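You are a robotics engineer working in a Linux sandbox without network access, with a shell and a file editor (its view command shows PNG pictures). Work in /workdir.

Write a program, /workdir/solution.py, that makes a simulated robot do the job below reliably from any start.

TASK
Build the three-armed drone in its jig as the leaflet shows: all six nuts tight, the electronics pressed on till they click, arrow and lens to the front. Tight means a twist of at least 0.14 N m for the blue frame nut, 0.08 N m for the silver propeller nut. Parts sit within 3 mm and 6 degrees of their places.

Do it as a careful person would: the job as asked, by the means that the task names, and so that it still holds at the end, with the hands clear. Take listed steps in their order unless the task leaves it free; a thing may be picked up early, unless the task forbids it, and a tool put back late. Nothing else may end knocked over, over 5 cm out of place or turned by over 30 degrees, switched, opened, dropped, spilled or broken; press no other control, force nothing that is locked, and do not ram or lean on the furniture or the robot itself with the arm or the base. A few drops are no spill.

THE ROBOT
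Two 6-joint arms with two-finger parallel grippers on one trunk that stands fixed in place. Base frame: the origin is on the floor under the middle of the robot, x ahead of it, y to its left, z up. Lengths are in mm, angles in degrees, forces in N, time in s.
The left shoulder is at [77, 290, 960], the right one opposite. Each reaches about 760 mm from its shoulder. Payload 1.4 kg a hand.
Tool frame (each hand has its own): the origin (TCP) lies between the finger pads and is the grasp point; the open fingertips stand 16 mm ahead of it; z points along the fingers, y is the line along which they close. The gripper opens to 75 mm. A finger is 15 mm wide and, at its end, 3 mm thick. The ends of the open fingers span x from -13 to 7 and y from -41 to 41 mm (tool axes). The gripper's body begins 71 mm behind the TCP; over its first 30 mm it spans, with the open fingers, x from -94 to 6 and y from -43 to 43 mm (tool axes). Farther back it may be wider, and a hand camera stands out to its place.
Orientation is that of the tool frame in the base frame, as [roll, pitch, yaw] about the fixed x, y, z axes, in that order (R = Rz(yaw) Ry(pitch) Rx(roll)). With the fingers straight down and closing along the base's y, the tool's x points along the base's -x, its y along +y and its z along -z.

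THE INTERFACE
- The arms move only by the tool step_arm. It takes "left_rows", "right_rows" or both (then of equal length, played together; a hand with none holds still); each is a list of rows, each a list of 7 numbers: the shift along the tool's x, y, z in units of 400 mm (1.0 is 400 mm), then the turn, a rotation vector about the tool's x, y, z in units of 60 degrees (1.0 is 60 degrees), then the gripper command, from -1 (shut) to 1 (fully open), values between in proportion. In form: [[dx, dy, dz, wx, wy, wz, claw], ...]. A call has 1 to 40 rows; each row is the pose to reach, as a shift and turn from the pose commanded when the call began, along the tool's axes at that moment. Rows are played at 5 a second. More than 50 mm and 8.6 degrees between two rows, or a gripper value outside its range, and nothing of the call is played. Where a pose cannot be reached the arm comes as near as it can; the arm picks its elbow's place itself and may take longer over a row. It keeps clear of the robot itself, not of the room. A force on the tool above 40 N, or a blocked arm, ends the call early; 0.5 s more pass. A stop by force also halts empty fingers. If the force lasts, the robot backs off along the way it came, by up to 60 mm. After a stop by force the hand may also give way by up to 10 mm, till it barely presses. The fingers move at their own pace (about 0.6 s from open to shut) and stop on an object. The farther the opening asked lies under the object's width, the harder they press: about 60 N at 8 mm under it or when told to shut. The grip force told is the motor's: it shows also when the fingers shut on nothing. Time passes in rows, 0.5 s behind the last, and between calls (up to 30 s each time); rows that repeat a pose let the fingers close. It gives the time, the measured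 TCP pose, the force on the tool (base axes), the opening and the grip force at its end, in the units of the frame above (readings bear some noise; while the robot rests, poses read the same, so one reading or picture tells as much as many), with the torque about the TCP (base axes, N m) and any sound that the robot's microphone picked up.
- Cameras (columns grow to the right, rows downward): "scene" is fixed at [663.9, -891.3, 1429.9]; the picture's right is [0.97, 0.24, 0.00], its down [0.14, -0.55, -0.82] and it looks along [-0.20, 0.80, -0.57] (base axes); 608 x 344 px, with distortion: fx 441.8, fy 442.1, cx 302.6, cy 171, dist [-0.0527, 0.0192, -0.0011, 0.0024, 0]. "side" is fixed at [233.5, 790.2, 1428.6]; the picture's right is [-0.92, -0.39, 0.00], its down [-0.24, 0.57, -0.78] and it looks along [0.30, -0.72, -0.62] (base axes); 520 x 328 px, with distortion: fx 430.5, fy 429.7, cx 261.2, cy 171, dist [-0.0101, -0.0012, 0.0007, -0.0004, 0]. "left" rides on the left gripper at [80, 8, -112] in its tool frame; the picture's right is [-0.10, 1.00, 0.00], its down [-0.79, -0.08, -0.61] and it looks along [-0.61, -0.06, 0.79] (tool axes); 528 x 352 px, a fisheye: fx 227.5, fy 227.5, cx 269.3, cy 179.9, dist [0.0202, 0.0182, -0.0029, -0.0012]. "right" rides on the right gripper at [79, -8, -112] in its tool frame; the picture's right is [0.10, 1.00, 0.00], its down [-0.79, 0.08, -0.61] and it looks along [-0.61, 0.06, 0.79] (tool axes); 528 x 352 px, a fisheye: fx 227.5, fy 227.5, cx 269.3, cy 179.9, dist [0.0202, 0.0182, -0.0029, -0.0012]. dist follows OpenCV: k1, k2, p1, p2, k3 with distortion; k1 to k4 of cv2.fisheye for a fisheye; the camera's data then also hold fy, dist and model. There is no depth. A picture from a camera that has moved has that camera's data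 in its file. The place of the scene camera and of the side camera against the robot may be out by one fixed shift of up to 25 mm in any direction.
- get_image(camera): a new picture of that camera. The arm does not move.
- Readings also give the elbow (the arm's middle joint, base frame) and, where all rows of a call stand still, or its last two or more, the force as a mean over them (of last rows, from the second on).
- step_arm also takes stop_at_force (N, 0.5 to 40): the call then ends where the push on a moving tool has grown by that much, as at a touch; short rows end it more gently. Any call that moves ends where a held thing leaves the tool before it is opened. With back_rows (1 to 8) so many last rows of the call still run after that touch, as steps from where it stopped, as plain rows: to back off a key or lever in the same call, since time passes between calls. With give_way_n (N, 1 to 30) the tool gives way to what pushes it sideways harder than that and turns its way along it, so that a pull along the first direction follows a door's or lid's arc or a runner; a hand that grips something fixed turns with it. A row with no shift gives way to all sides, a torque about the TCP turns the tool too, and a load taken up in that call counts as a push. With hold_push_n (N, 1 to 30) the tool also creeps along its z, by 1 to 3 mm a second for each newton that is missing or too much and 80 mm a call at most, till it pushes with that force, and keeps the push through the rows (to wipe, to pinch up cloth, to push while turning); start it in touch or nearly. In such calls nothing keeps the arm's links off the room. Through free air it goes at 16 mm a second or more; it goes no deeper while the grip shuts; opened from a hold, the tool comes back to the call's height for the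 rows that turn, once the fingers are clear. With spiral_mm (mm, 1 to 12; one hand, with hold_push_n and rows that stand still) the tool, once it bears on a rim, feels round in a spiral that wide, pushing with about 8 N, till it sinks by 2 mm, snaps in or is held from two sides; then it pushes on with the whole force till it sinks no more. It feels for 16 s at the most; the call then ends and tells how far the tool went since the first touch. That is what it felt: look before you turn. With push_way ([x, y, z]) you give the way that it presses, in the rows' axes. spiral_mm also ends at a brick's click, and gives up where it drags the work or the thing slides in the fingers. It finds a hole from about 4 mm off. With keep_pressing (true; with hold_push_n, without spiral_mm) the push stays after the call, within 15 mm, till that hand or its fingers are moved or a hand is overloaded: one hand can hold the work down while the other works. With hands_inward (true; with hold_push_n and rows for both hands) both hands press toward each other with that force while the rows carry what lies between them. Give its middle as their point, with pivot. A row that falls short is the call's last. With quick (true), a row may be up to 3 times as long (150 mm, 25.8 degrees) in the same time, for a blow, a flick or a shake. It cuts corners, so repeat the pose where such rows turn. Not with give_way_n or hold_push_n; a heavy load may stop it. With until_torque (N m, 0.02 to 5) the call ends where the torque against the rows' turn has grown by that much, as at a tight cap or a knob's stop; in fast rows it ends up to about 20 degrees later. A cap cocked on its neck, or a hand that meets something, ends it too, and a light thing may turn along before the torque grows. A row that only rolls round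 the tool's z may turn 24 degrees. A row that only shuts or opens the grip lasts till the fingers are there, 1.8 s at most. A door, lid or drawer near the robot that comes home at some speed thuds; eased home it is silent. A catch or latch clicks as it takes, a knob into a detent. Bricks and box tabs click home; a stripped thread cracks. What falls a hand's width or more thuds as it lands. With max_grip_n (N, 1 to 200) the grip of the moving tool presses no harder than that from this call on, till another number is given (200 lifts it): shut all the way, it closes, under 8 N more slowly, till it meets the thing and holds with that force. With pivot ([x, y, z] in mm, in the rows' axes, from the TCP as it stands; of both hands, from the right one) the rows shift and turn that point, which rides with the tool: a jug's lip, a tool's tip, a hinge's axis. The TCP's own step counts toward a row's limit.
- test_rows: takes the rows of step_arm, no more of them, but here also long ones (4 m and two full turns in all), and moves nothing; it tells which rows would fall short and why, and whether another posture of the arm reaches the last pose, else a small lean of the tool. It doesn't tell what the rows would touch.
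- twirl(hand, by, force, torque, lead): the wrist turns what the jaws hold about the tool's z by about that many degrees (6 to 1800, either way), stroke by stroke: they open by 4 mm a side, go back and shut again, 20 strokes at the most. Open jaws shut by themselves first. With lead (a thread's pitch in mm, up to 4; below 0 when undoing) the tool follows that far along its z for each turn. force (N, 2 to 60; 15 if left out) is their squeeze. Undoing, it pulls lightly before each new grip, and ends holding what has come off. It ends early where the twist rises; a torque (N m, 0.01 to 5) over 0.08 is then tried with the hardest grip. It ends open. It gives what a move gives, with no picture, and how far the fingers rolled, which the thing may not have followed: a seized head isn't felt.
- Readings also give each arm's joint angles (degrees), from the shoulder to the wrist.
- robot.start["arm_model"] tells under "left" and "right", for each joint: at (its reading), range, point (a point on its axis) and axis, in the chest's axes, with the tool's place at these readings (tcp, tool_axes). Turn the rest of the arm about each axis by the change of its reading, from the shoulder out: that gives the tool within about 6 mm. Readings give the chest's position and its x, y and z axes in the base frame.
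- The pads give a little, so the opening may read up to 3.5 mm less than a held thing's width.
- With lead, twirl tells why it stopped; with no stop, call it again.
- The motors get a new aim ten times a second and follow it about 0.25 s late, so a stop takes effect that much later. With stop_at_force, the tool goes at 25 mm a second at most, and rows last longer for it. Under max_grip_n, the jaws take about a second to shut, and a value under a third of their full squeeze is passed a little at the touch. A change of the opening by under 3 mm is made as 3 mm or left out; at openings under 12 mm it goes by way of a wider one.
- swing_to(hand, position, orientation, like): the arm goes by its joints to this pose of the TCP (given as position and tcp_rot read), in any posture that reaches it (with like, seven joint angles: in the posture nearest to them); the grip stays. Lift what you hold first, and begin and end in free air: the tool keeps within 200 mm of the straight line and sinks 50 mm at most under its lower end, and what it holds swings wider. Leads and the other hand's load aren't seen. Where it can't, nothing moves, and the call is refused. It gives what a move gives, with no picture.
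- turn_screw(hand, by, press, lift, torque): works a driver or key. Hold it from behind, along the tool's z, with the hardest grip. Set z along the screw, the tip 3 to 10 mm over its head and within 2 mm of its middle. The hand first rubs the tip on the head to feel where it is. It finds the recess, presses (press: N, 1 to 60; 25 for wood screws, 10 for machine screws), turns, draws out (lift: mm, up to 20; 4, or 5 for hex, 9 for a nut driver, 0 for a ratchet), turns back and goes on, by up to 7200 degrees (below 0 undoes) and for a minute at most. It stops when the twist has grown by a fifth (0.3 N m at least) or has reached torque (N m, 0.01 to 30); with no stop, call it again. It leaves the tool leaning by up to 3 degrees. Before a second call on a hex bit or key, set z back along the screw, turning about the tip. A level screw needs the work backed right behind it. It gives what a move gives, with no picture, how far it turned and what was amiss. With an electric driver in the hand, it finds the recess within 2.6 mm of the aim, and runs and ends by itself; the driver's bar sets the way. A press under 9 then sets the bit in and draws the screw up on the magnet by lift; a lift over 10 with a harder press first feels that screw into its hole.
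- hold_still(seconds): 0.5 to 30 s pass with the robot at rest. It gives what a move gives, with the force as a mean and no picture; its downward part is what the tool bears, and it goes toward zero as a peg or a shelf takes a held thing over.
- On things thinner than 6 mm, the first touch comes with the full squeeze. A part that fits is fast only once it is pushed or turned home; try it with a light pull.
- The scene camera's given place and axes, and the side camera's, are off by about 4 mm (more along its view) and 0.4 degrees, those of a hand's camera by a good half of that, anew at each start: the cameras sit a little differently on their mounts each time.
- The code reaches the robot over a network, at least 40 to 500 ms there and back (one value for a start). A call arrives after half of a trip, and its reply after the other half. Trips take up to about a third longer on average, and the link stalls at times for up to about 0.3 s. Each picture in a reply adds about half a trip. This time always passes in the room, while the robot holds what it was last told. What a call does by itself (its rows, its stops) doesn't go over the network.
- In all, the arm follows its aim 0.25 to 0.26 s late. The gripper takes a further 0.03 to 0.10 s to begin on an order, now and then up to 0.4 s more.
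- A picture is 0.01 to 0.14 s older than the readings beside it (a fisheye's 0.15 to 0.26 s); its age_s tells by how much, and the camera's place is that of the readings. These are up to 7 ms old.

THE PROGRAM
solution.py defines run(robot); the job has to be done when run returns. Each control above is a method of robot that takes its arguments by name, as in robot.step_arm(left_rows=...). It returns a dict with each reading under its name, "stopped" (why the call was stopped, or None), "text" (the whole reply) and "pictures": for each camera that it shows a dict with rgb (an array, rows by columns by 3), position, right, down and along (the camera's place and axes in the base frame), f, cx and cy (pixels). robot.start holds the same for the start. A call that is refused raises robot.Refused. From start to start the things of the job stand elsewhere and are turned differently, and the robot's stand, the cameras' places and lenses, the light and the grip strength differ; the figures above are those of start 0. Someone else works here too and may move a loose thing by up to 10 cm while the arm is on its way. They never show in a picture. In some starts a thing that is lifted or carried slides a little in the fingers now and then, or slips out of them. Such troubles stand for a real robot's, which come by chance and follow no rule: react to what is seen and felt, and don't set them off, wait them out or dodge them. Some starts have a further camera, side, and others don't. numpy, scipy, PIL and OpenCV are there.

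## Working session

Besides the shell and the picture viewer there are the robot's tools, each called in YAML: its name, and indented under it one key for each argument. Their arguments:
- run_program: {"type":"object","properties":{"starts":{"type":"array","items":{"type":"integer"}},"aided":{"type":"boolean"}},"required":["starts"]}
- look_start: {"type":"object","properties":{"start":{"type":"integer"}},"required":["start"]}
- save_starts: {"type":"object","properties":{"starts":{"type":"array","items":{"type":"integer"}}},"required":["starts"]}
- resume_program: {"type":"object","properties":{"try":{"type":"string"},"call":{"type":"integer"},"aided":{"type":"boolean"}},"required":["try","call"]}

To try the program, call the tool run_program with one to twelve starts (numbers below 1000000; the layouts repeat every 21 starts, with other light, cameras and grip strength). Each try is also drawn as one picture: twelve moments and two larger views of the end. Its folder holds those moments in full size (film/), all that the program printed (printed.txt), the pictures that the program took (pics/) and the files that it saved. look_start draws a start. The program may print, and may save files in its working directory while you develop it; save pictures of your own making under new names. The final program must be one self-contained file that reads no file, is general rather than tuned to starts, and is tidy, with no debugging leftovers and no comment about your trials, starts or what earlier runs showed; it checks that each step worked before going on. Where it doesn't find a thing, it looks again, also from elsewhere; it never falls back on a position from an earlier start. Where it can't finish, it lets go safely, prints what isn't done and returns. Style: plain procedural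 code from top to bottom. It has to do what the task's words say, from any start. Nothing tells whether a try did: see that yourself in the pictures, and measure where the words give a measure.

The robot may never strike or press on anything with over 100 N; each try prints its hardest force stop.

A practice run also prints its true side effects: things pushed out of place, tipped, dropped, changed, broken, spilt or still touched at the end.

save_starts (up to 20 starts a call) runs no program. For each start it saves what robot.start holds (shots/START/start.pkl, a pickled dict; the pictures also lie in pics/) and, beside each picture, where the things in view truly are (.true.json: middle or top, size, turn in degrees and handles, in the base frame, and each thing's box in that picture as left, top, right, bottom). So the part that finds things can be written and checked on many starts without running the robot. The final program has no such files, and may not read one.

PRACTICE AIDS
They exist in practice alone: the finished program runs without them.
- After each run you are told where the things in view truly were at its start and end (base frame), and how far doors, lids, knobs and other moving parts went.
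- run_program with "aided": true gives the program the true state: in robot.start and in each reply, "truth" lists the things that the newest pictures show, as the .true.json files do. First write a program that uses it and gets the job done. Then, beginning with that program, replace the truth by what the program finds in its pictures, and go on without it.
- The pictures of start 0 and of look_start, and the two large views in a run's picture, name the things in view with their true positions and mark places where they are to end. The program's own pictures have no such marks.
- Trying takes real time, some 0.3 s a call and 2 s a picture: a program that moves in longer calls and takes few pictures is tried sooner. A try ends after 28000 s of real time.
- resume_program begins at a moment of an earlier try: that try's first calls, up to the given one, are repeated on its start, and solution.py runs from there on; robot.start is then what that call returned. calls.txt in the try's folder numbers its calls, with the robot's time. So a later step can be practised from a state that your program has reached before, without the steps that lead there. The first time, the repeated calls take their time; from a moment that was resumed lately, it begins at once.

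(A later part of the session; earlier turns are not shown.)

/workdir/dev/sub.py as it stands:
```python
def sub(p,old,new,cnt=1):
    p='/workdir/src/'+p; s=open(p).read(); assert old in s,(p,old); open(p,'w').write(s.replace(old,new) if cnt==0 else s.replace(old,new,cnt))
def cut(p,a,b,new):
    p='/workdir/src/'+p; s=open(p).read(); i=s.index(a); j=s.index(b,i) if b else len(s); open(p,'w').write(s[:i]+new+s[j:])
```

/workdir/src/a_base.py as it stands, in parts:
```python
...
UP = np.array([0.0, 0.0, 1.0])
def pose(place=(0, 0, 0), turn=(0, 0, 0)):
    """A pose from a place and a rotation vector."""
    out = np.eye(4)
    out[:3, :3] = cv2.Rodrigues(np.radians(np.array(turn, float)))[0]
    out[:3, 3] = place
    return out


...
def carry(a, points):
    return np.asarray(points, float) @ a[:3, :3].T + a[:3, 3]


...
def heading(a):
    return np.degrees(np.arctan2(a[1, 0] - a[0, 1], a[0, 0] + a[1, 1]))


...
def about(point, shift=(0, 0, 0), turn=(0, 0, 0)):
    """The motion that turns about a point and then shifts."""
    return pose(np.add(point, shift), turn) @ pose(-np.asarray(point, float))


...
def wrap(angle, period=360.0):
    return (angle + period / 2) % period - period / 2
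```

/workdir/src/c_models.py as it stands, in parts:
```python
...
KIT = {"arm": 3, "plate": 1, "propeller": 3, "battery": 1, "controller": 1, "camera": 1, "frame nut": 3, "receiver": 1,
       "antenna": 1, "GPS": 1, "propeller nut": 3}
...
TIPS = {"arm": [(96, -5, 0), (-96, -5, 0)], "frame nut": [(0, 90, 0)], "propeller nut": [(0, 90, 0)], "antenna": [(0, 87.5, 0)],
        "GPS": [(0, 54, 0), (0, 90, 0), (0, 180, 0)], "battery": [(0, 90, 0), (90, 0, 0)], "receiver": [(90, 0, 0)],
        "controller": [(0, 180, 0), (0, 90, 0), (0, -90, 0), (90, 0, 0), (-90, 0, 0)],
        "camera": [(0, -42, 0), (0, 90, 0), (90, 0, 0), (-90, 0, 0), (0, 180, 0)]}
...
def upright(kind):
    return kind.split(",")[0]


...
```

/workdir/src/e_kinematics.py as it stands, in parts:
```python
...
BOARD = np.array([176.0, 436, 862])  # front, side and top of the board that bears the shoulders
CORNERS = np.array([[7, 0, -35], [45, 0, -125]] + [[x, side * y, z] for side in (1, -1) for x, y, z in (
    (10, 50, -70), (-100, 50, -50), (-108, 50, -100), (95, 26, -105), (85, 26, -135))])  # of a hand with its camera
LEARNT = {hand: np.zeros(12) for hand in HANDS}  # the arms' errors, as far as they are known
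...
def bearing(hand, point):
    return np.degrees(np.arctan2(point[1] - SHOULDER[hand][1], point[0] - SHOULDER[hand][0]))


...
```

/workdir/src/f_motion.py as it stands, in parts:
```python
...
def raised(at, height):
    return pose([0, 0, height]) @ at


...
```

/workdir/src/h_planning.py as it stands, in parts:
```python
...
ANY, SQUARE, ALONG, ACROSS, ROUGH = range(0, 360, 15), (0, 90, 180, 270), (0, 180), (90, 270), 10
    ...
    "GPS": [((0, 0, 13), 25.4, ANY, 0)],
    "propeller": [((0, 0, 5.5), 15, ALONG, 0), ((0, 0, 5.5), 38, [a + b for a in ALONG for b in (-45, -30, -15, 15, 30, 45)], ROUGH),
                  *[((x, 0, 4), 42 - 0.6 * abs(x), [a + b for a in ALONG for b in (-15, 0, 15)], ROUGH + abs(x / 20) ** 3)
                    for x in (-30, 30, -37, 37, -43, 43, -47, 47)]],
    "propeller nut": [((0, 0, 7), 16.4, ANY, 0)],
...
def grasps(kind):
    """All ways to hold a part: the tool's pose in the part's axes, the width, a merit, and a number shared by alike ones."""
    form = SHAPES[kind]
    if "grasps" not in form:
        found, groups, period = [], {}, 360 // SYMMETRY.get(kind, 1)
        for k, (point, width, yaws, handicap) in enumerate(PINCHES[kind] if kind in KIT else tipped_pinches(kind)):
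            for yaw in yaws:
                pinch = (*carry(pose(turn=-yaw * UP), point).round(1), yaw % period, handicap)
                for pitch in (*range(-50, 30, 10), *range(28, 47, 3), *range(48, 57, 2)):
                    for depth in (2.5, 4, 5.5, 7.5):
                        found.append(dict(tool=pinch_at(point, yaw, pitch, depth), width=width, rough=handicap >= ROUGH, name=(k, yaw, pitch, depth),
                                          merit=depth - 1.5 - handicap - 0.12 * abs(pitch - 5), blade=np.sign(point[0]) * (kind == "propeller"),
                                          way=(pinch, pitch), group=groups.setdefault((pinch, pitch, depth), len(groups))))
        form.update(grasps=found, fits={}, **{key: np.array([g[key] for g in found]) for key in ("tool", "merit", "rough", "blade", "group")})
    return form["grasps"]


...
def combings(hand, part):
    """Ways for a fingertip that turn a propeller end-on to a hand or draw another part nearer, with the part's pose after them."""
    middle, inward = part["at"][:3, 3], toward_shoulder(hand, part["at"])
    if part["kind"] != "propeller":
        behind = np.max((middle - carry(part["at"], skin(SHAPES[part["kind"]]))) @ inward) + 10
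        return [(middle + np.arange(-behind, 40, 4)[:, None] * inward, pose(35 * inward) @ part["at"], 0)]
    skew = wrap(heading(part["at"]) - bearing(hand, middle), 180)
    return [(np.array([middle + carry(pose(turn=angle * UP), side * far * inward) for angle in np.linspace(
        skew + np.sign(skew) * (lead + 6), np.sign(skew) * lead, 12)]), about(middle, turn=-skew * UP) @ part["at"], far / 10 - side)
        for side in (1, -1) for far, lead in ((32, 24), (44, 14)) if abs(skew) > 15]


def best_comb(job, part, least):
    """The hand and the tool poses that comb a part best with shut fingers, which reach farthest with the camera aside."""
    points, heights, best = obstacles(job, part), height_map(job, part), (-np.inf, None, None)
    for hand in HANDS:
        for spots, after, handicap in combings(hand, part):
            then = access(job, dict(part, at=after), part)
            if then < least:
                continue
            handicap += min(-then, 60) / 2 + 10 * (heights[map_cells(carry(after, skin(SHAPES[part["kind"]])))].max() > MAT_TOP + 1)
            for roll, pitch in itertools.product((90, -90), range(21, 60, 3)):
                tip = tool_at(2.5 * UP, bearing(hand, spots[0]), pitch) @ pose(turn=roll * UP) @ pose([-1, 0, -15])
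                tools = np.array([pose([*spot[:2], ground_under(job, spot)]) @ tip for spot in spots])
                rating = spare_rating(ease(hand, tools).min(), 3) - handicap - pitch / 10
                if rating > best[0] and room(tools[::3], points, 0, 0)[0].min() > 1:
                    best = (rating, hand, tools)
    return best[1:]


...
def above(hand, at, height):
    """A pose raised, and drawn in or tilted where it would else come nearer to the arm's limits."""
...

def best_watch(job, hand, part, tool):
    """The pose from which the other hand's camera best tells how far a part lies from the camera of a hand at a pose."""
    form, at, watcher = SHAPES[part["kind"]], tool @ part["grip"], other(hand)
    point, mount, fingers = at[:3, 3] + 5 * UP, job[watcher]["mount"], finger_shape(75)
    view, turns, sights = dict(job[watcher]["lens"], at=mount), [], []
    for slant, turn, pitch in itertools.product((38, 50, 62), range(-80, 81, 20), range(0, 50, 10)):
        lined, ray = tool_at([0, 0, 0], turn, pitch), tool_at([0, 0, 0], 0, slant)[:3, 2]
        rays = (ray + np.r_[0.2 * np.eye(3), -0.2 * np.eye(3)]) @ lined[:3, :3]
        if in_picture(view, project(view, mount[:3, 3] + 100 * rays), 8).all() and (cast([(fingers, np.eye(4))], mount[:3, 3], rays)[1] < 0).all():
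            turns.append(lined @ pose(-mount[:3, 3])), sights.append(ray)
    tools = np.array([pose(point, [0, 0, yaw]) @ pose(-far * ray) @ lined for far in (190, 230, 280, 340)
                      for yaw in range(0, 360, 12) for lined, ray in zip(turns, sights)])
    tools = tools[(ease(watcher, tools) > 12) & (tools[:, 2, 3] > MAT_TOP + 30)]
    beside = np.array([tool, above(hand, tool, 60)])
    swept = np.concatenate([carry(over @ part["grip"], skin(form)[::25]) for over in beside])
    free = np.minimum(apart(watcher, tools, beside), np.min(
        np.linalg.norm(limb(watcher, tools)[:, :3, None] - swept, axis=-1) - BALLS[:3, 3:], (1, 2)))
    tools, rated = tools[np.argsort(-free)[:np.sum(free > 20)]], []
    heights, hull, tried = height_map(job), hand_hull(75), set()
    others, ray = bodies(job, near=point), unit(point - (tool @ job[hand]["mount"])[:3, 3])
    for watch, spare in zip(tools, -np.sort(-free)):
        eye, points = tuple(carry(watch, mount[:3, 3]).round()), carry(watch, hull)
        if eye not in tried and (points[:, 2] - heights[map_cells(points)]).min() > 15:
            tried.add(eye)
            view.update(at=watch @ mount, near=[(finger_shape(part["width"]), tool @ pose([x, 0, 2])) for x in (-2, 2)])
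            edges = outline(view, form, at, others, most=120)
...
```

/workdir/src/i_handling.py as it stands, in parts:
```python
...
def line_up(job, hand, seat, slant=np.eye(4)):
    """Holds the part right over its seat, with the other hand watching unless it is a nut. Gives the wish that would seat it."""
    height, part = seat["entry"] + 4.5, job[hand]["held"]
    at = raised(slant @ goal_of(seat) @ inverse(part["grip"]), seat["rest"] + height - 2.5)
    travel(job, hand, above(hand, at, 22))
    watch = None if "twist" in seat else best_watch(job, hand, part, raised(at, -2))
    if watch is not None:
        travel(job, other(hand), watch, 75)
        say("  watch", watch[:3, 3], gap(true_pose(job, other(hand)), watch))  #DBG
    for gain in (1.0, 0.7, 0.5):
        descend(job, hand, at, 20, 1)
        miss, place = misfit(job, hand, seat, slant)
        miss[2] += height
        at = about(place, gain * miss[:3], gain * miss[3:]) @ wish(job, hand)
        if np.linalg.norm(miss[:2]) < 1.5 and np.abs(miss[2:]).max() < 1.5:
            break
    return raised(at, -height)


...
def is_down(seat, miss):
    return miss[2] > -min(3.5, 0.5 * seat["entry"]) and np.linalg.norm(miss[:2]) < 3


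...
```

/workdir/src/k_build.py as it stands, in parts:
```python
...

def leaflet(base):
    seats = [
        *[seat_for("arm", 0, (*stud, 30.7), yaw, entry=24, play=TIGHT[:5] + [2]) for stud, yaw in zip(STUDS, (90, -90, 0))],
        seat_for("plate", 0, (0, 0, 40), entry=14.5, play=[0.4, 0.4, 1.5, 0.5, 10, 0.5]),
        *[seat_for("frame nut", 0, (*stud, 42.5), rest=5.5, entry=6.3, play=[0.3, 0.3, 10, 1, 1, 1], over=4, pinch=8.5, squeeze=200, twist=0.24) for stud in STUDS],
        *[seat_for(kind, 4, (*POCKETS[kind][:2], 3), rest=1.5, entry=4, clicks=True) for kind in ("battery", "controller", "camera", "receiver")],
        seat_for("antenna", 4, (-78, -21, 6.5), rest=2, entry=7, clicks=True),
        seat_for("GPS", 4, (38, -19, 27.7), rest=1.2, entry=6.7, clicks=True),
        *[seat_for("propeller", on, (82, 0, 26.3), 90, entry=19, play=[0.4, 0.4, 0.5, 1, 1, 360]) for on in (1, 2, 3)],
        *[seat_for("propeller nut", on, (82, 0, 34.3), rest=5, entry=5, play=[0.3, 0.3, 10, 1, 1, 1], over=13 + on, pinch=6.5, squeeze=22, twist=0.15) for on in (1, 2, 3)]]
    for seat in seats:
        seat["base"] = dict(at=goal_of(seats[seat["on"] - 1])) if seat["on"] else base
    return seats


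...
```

View /tmp/pv.png

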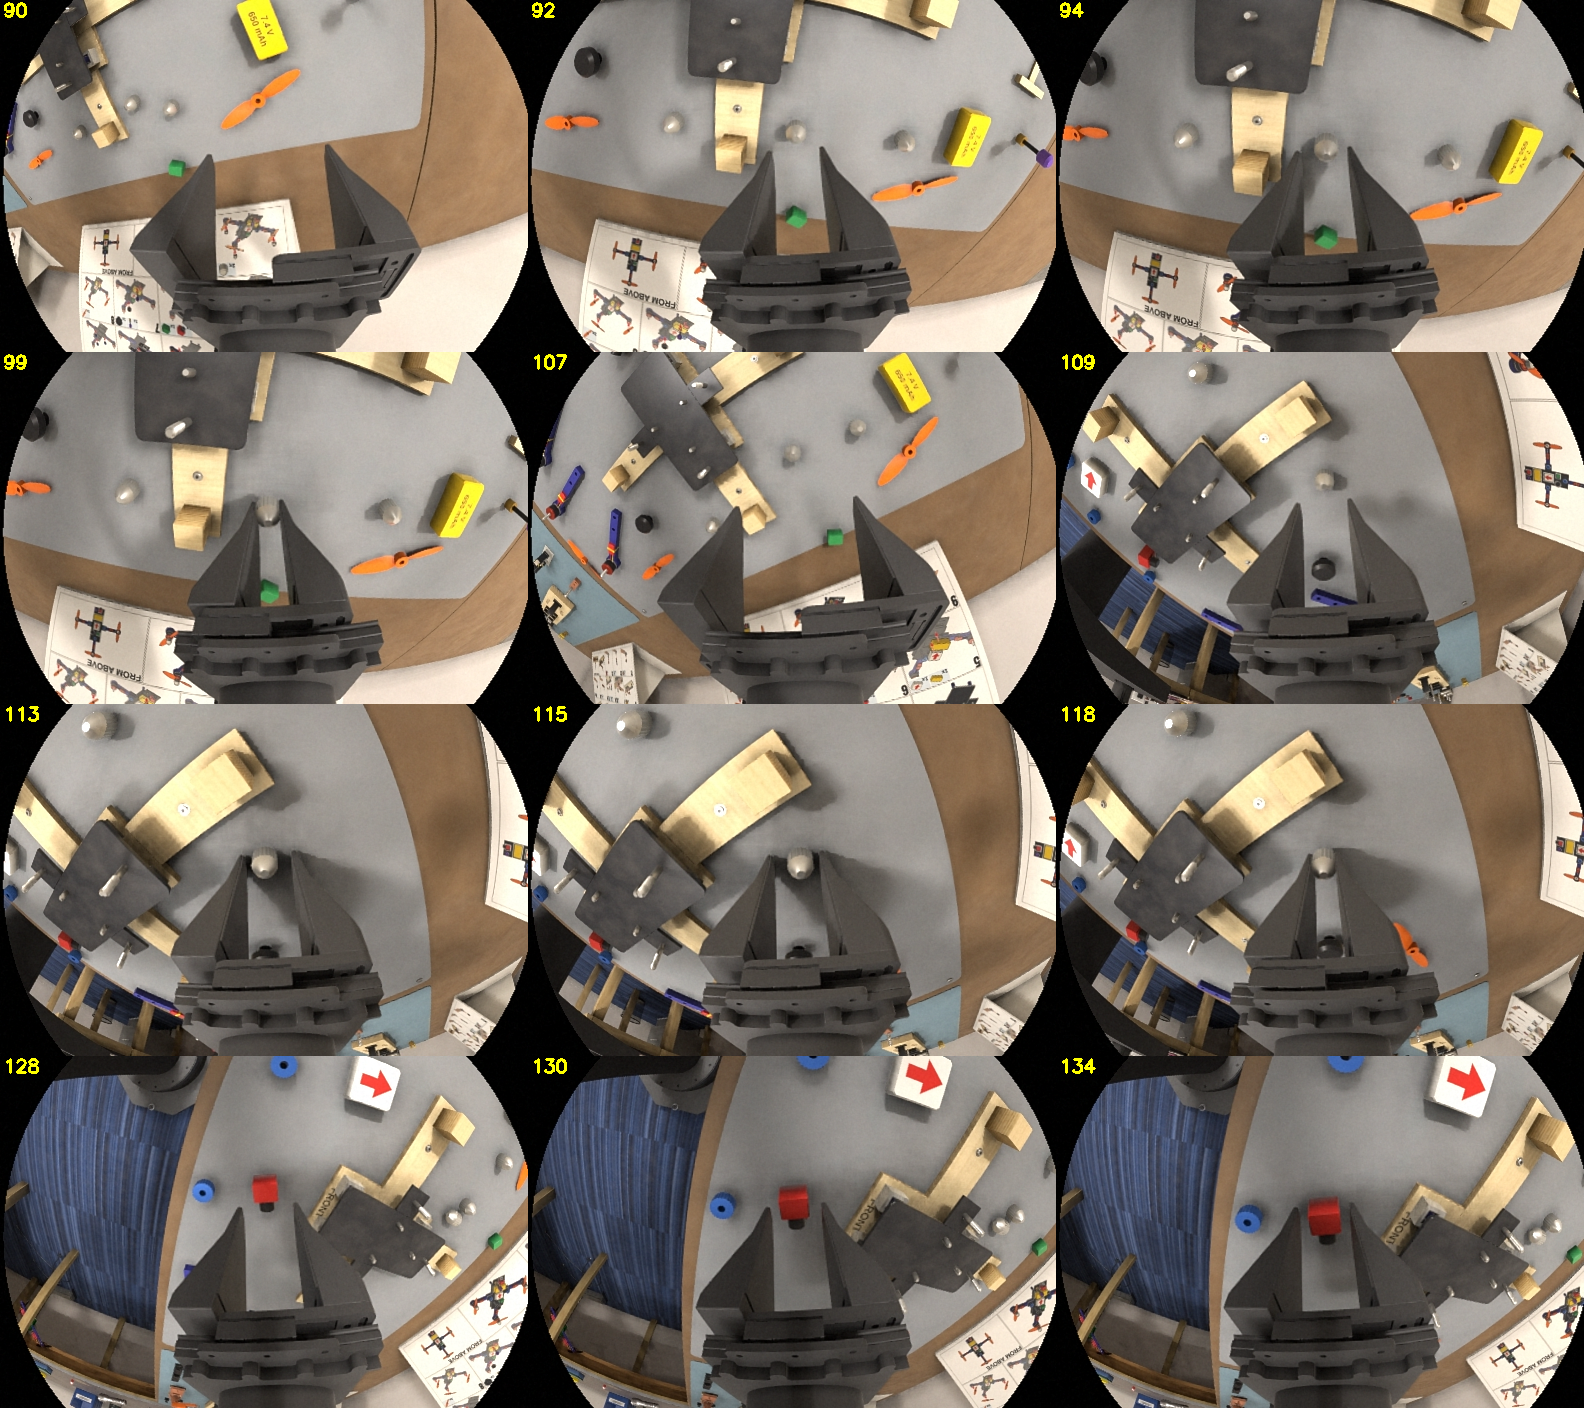

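```bash
cd /workdir && cat dev/sub.py && cp -r src bak/src_043 && cat > /tmp/e2.py <<'EOF'
exec(open('/workdir/dev/sub.py').read())
# props may drop the last few mm
sub('i_handling.py','''    return miss[2] > -min(3.5, 0.5 * seat["entry"]) and np.linalg.norm(miss[:2]) < 3''',
'''    return miss[2] > -seat.get("fall", min(3.5, 0.5 * seat["entry"])) and np.linalg.norm(miss[:2]) < 3''')
sub('k_build.py' if 'def leaflet' in open('/workdir/src/k_build.py').read() else 'j_survey.py','90, entry=19, play=[0.4, 0.4, 0.5, 1, 1, 360])','90, entry=19, play=[0.4, 0.4, 0.5, 1, 1, 360], fall=9)')
# watcher keeps clear of the seated pose too
sub('h_planning.py','def best_watch(job, hand, part, tool):','def best_watch(job, hand, part, tool, sink):')
sub('h_planning.py','beside = np.array([tool, above(hand, tool, 60)])','beside = np.array([raised(tool, -sink), tool, above(hand, tool, 60)])')
sub('h_planning.py','np.sum(free > 20)','np.sum(free > 24)')
sub('i_handling.py','best_watch(job, hand, part, raised(at, -2))','best_watch(job, hand, part, raised(at, -2), height)')
# the board must not hide the fingertips
sub('e_kinematics.py','CORNERS = np.array([[7, 0, -35], [45, 0, -125]] +','CORNERS = np.array([[7, 0, -35], [45, 0, -125], [20, 0, -10], [40, 0, -40], [60, 0, -70]] +')
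sub('e_kinematics.py','# of a hand with its camera','# of a hand, its camera and its view')
# propellers
sub('h_planning.py','''((0, 0, 5.5), 38, [a + b for a in ALONG for b in (-45, -30, -15, 15, 30, 45)], ROUGH),
                  *[((x, 0, 4), 42 - 0.6 * abs(x), [a + b for a in ALONG for b in (-15, 0, 15)], ROUGH + abs(x / 20) ** 3)
                    for x in (-30, 30, -37, 37, -43, 43, -47, 47)]],''','''((0, 0, 5.5), 38, [a + b for a in ALONG for b in (-30, -15, 15, 30, 45)], ROUGH),
                  ((0, 0, 5.5), 38, (135, 315), ROUGH + 14),
                  *[((x, 0, 4), 42 - 0.6 * abs(x), [a + b for a in ALONG], ROUGH + abs(x / 20) ** 3 + abs(b) / 2)
                    for x in (-30, 30, -37, 37, -43, 43, -47, 47) for b in (-15, 0, 15)]],''')
sub('h_planning.py','blade=np.sign(point[0]) * (kind == "propeller"),','blade=blade,')
sub('h_planning.py','''            for yaw in yaws:
                pinch =''','''            blade = (np.sign(point[0]) if kind in KIT else 1) * (upright(kind) == "propeller")
            for yaw in yaws:
                pinch =''')
sub('c_models.py','"receiver": [(90, 0, 0)],\n','"receiver": [(90, 0, 0)],\n        "propeller": [(90, 0, 0)],')
sub('c_models.py','"propeller": [(90, 0, 0)],        "controller"','"propeller": [(90, 0, 0)], "controller"')
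cut('h_planning.py','    skew = wrap(heading(part["at"]) - bearing(hand, middle), 180)','def best_comb','''    skew = wrap(heading(part["at"]) - bearing(hand, middle), 180)
    return [(np.array([middle + carry(pose(turn=angle * UP), side * far * inward) for angle in np.linspace(
        np.sign(turn) * (lead + 6) + turn, np.sign(turn) * lead, 16)]), about(middle, turn=-turn * UP) @ part["at"], far / 10 - side + 8 * (turn > 0))
        for turn in (skew, skew - 180) if 10 < abs(turn) < 140 for side in (1, -1) for far, lead in ((32, 24), (44, 14))]


''')
sub('h_planning.py','''    """Ways for a fingertip that turn a propeller end-on to a hand or draw another part nearer, with the part's pose after them."""''',
'''    """Ways for a fingertip that turn a propeller end-on to a hand or draw another part nearer: spots, the part's pose after, a handicap.

    A propeller that is pushed clockwise, on its blade's high edge, may roll over.
    """''')
sub('h_planning.py','itertools.product((90, -90), range(21, 60, 3))','itertools.product((90, -90, 70, -70), range(21, 60, 2))')
EOF
python /tmp/e2.py && sed -n 88,94p src/c_models.py && grep -n "def combings" -A22 src/h_planning.py | cut -c1-170; grep -n "def look_for" src/*.py
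```

```text
def sub(p,old,new,cnt=1):
    p='/workdir/src/'+p; s=open(p).read(); assert old in s,(p,old); open(p,'w').write(s.replace(old,new) if cnt==0 else s.replace(old,new,cnt))
def cut(p,a,b,new):
    p='/workdir/src/'+p; s=open(p).read(); i=s.index(a); j=s.index(b,i) if b else len(s); open(p,'w').write(s[:i]+new+s[j:])

# Turns after which a part that has been tipped over comes to rest. Each such rest counts as a kind of its own.
TIPS = {"arm": [(96, -5, 0), (-96, -5, 0)], "frame nut": [(0, 90, 0)], "propeller nut": [(0, 90, 0)], "antenna": [(0, 87.5, 0)],
        "GPS": [(0, 54, 0), (0, 90, 0), (0, 180, 0)], "battery": [(0, 90, 0), (90, 0, 0)], "receiver": [(90, 0, 0)],
        "propeller": [(90, 0, 0)], "controller": [(0, 180, 0), (0, 90, 0), (0, -90, 0), (90, 0, 0), (-90, 0, 0)],
        "camera": [(0, -42, 0), (0, 90, 0), (90, 0, 0), (-90, 0, 0), (0, 180, 0)]}

279:def combings(hand, part):
280-    """Ways for a fingertip that turn a propeller end-on to a hand or draw another part nearer: spots, the part's pose after, a handicap.
281-
282-    A propeller that is pushed clockwise, on its blade's high edge, may roll over.
283-    """
284-    middle, inward = part["at"][:3, 3], toward_shoulder(hand, part["at"])
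285-    if part["kind"] != "propeller":
286-        behind = np.max((middle - carry(part["at"], skin(SHAPES[part["kind"]]))) @ inward) + 10
287-        return [(middle + np.arange(-behind, 40, 4)[:, None] * inward, pose(35 * inward) @ part["at"], 0)]
288-    skew = wrap(heading(part["at"]) - bearing(hand, middle), 180)
289-    return [(np.array([middle + carry(pose(turn=angle * UP), side * far * inward) for angle in np.linspace(
290-        np.sign(turn) * (lead + 6) + turn, np.sign(turn) * lead, 16)]), about(middle, turn=-turn * UP) @ part["at"], far / 10 - side + 8 * (turn > 0))
291-        for turn in (skew, skew - 180) if 10 < abs(turn) < 140 for side in (1, -1) for far, lead in ((32, 24), (44, 14))]
292-
293-
294-def best_comb(job, part, least):
295-    """The hand and the tool poses that comb a part best with shut fingers, which reach farthest with the camera aside."""
296-    points, heights, best = obstacles(job, part), height_map(job, part), (-np.inf, None, None)
297-    for hand in HANDS:
298-        for spots, after, handicap in combings(hand, part):
299-            then = access(job, dict(part, at=after), part)
300-            if then < least:
301-                continue
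src/j_survey.py:109:def look_for(job, point, **more):
```

```bash
cd /workdir && sed -n 1,238p src/d_vision.py | grep -v "^$" | sed -n 1,400p | awk '/^def outline/,/^def slide/' | cut -c1-170; awk '/^def fit\(/,0' src/d_vision.py | cut -c1-170
```

```text
def outline(view, form, at, others=(), spacing=2.0, most=900):
    """Points on the edges of a shape that the view should show, with the step in colour to expect across each."""
    eye = view["at"][:3, 3]
    to = carry(inverse(at), eye) - form["a"]
    f1, f2 = np.sum(form["n1"] * to, 1) > 0, np.sum(form["n2"] * to, 1) > 0
    crease = f1 & f2 & (np.sum(form["n1"] * form["n2"], 1) < 0.6)
    e = np.flatnonzero(((f1 != f2) | crease) & (form["trust"][form["owner"]] > 0))
    length = np.linalg.norm(form["b"][e] - form["a"][e], axis=1) / np.linalg.norm(to[e], axis=1) * view["f"][0]
    ends = np.cumsum(length)
    marks = np.arange(0.3, ends[-1], max(spacing, ends[-1] / most))
    k = np.searchsorted(ends, marks)
    e, share = e[k], 1 - (ends[k] - marks) / length[k]
    local = form["a"][e] + share[:, None] * (form["b"][e] - form["a"][e])
    points, along = carry(at, local), unit(form["b"][e] - form["a"][e]) @ at[:3, :3].T
    pixels, far = project(view, points), np.linalg.norm(points - eye, axis=1)
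    across = unit(np.cross(points - eye, along)) * (0.7 * far / view["f"][0])[:, None]
    tangent = unit(project(view, points + 0.1 * along) - pixels)
    normal = np.c_[-tangent[:, 1], tangent[:, 0]]
    normal *= np.sign(np.sum(normal * (project(view, points + across) - pixels), 1))[:, None]
    met = cast([(form, at), *view["near"], *others], eye, unit(np.r_[points - across, points + across] - eye))
    depth, body, part, facing, colour = [m.reshape((2, len(e)) + m.shape[1:]) for m in met]
    own = (body == 0) & (part == form["owner"][e])
    hidden = ~own & (depth < far - 2.5)
    plain = (np.abs(colour[0] - colour[1]).max(1) < 5) & (np.sum(facing[0] * facing[1], 1) > 0.8) & (body >= 0).all(0)
    plain |= form["faint"] & (body == 0).all(0)
    keep = own.any(0) & ~hidden.any(0) & ~plain & in_picture(view, pixels)
    found = dict(edge=e, local=local, pixels=pixels, normal=normal, trust=form["trust"][form["owner"][e]],
                 step=tints_of(colour[1], form["faint"]) - tints_of(colour[0], form["faint"]))
    return {name: values[keep] for name, values in found.items()}
def edge_strength(step, level, edges):
    """How well steps in colour (points x ... x 3) answer the expected ones."""
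    form = (len(step),) + (1,) * (step.ndim - 2)
    want = edges["step"].reshape(form + (3,))
    sure = np.clip((np.linalg.norm(want, axis=-1) - 15) / 35, 0, 0.9)
    agree = np.maximum(np.sum(step * unit(want), -1), 0)
    return (sure * agree + 0.7 * (1 - sure) * np.linalg.norm(step, axis=-1)) * 150 / (level + 50)
def find_edges(image, edges, reach):
    """For each outline point, how far along its normal the picture shows the edge, and how clearly."""
    t = np.arange(-reach - 1, reach + 1.01, 0.5)
    line = sample(image, edges["pixels"][:, None] + t[:, None] * edges["normal"][:, None])
    strength = edge_strength(line[:, 2:] - line[:, :-2], line[:, 1:-1, 0], edges)
    left, mid, right, t = strength[:, :-2], strength[:, 1:-1], strength[:, 2:], t[2:-2]
    peaks = np.where((mid >= left) & (mid > right), np.sqrt(mid) * np.exp(-0.5 * (t / (0.7 * reach)) ** 2), 0)
    i, k = np.arange(len(peaks)), peaks.argmax(1)
    left, mid, right = left[i, k], mid[i, k], right[i, k]
    fine = np.clip(0.25 * (right - left) / (2 * mid - left - right + 1e-6), -0.3, 0.3)
    return t[k] + fine, np.where(peaks[i, k] > 0, np.clip((mid - 2.5) / 9, 0, 1), 0)
def edge_rates(view, points, normal):
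    """How far edge points move along their normals in the picture for each mm of shift."""
    base = project(view, points)
    return np.stack([np.sum((project(view, points + 0.05 * d) - base) * normal, 1) / 0.05 for d in np.eye(3)], 1)
def freedom(pivot, slack, axes=np.eye(3), usual=np.zeros(6)):
    """A way in which things may move together: by about slack (three mm, three degrees, along axes) from a usual motion."""
    frame = np.kron(np.eye(2), axes)
    return dict(pivot=pivot, x=np.zeros(6), usual=usual, stiff=frame @ np.diag(np.maximum(slack, 1e-3) ** -2.0) @ frame.T)
def motion(chain):
    return functools.reduce(np.matmul, [about(way["pivot"], way["x"][:3], way["x"][3:]) for way in chain], np.eye(4))
def adjust(views, things, others, reaches, worth=1.0):
    """Sets the freedoms of views (view, chain) and things (shape, pose, chain) so that the edges lie on the pictures.
    Gives for each view and thing the share of edges that do, and their number.
    """
    ways = list({id(way): way for entry in (*things, *views) for way in entry[-1]}.values())
    stiff, usual = block_diag(*[way["stiff"] for way in ways]), np.concatenate([way["usual"] for way in ways])
    shares, counts, normal_matrix = np.zeros(len(views) * len(things)), np.zeros(len(views) * len(things)), stiff
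    for reach in reaches:
        placed, found = [(form, motion(chain) @ at) for form, at, chain in things], []
        for v, (view, own) in enumerate(views):
            view = dict(view, at=motion(own) @ view["at"], near=[(form, motion(own) @ at) for form, at in view["near"]])
            for k, (form, at) in enumerate(placed):
                edges = outline(view, form, at, placed[:k] + placed[k + 1:] + list(others))
                if len(edges["edge"]) > 3:
                    points = carry(at, edges["local"])
                    rate = edge_rates(view, points, edges["normal"])
                    rates = [np.c_[rate, np.radians(np.cross(points - way["pivot"] - way["x"][:3], rate))]
                             * (any(way is w for w in things[k][2]) - any(way is w for w in own)) for way in ways]
                    found.append((np.hstack(rates), *find_edges(tint_image(view, form["faint"]), edges, reach), edges["trust"],
                                  np.full(len(rate), v * len(things) + k), np.full(len(rate), 0.9 + 0.4 * form["faint"])))
        if found:
            rates, gaps, clear, trust, owner, near = map(np.concatenate, zip(*found))
            x, step = np.concatenate([way["x"] for way in ways]), np.zeros(len(usual))
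            for scale in np.geomspace(0.6 * reach, max(0.15 * reach, 0.35), 6):
                weight = worth * clear * trust / (1 + ((gaps - rates @ step) / scale) ** 2) ** 2 / max(0.5, scale) ** 2
                normal_matrix = (rates.T * weight) @ rates + stiff
                step = np.linalg.solve(normal_matrix, (rates.T * weight) @ gaps - stiff @ (x - usual))
            for way, value in zip(ways, (x + step).reshape(-1, 6)):
                way["x"] = value
            counts = np.bincount(owner, trust, len(counts))
            good = trust * np.minimum(2 * clear, 1) * (np.abs(gaps - rates @ step) < near)
            shares = np.bincount(owner, good, len(counts)) / (counts + 1e-9)
    cov = np.linalg.inv(normal_matrix)
    for k, way in enumerate(ways):
        way["cov"] = cov[6 * k:6 * k + 6, 6 * k:6 * k + 6]
    return shares.reshape(len(views), -1), counts.reshape(len(views), -1)
def fit(views, form, at, slack, others=(), reaches=(4, 2.5, 1.5), pivot=None, prior=None, axes=np.eye(3)):
    """The pose near a prior one at which a shape's edges lie on the views, and the share that do."""
    prior = at if prior is None else prior
    way, moved = freedom(prior[:3, 3] if pivot is None else pivot, slack, axes), at @ inverse(prior)
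    way["x"] = np.r_[carry(moved, way["pivot"]) - way["pivot"], turn_of(moved)]
    shares, counts = adjust([(view, []) for view in views], [(form, prior, [way])], others, reaches)
    return motion([way]) @ prior, np.sum(shares * counts) / (counts.sum() + 1e-9)
def slide(view, form, at, span, others=(), rolls=(0,)):
def fit(views, form, at, slack, others=(), reaches=(4, 2.5, 1.5), pivot=None, prior=None, axes=np.eye(3)):
    """The pose near a prior one at which a shape's edges lie on the views, and the share that do."""
    prior = at if prior is None else prior
    way, moved = freedom(prior[:3, 3] if pivot is None else pivot, slack, axes), at @ inverse(prior)
    way["x"] = np.r_[carry(moved, way["pivot"]) - way["pivot"], turn_of(moved)]
    shares, counts = adjust([(view, []) for view in views], [(form, prior, [way])], others, reaches)
    return motion([way]) @ prior, np.sum(shares * counts) / (counts.sum() + 1e-9)


def slide(view, form, at, span, others=(), rolls=(0,)):
    """The shape's pose after the turn about the camera that best lays its outline on the picture."""
    eye, best = view["at"][:3, 3], (-1, at)
    edges = outline(view, form, at, others, most=450)
    if len(edges["edge"]) < 8:
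        return at
    stride = 1.0 if span < 12 else 2.0
    soft = cv2.GaussianBlur(tint_image(view, form["faint"]), (0, 0), 0.6 * stride)
    points = carry(at, edges["local"])
    centre = points.mean(0)
    sight = unit(centre - eye)
    side = unit(np.cross(sight, view["at"][:3, 1]))
    basis = np.array([side, np.cross(sight, side)]) * np.degrees(1 / view["f"][0])
    flow = np.stack([project(view, carry(about(eye, turn=b), points)) - edges["pixels"] for b in basis], 1)
    line = np.arange(-span, span + 0.1, stride)
    grid = np.stack(np.meshgrid(line, line), -1).reshape(-1, 2)
    for roll in rolls:
        rolled = about(eye, turn=sight * roll)
        spots = project(view, carry(rolled, points))[:, None] + grid @ flow
        a, b = (sample(soft, spots + s * stride * edges["normal"][:, None]) for s in (-0.8, 0.8))
        score = edges["trust"] @ np.tanh(edge_strength(b - a, (a[..., 0] + b[..., 0]) / 2, edges) / 30)
        score *= 1 - 0.12 * np.sum(grid ** 2, 1) / span ** 2
        if score.max() > best[0]:
            best = (score.max(), about(eye, turn=grid[score.argmax()] @ basis) @ rolled @ at)
    return best[1]
```

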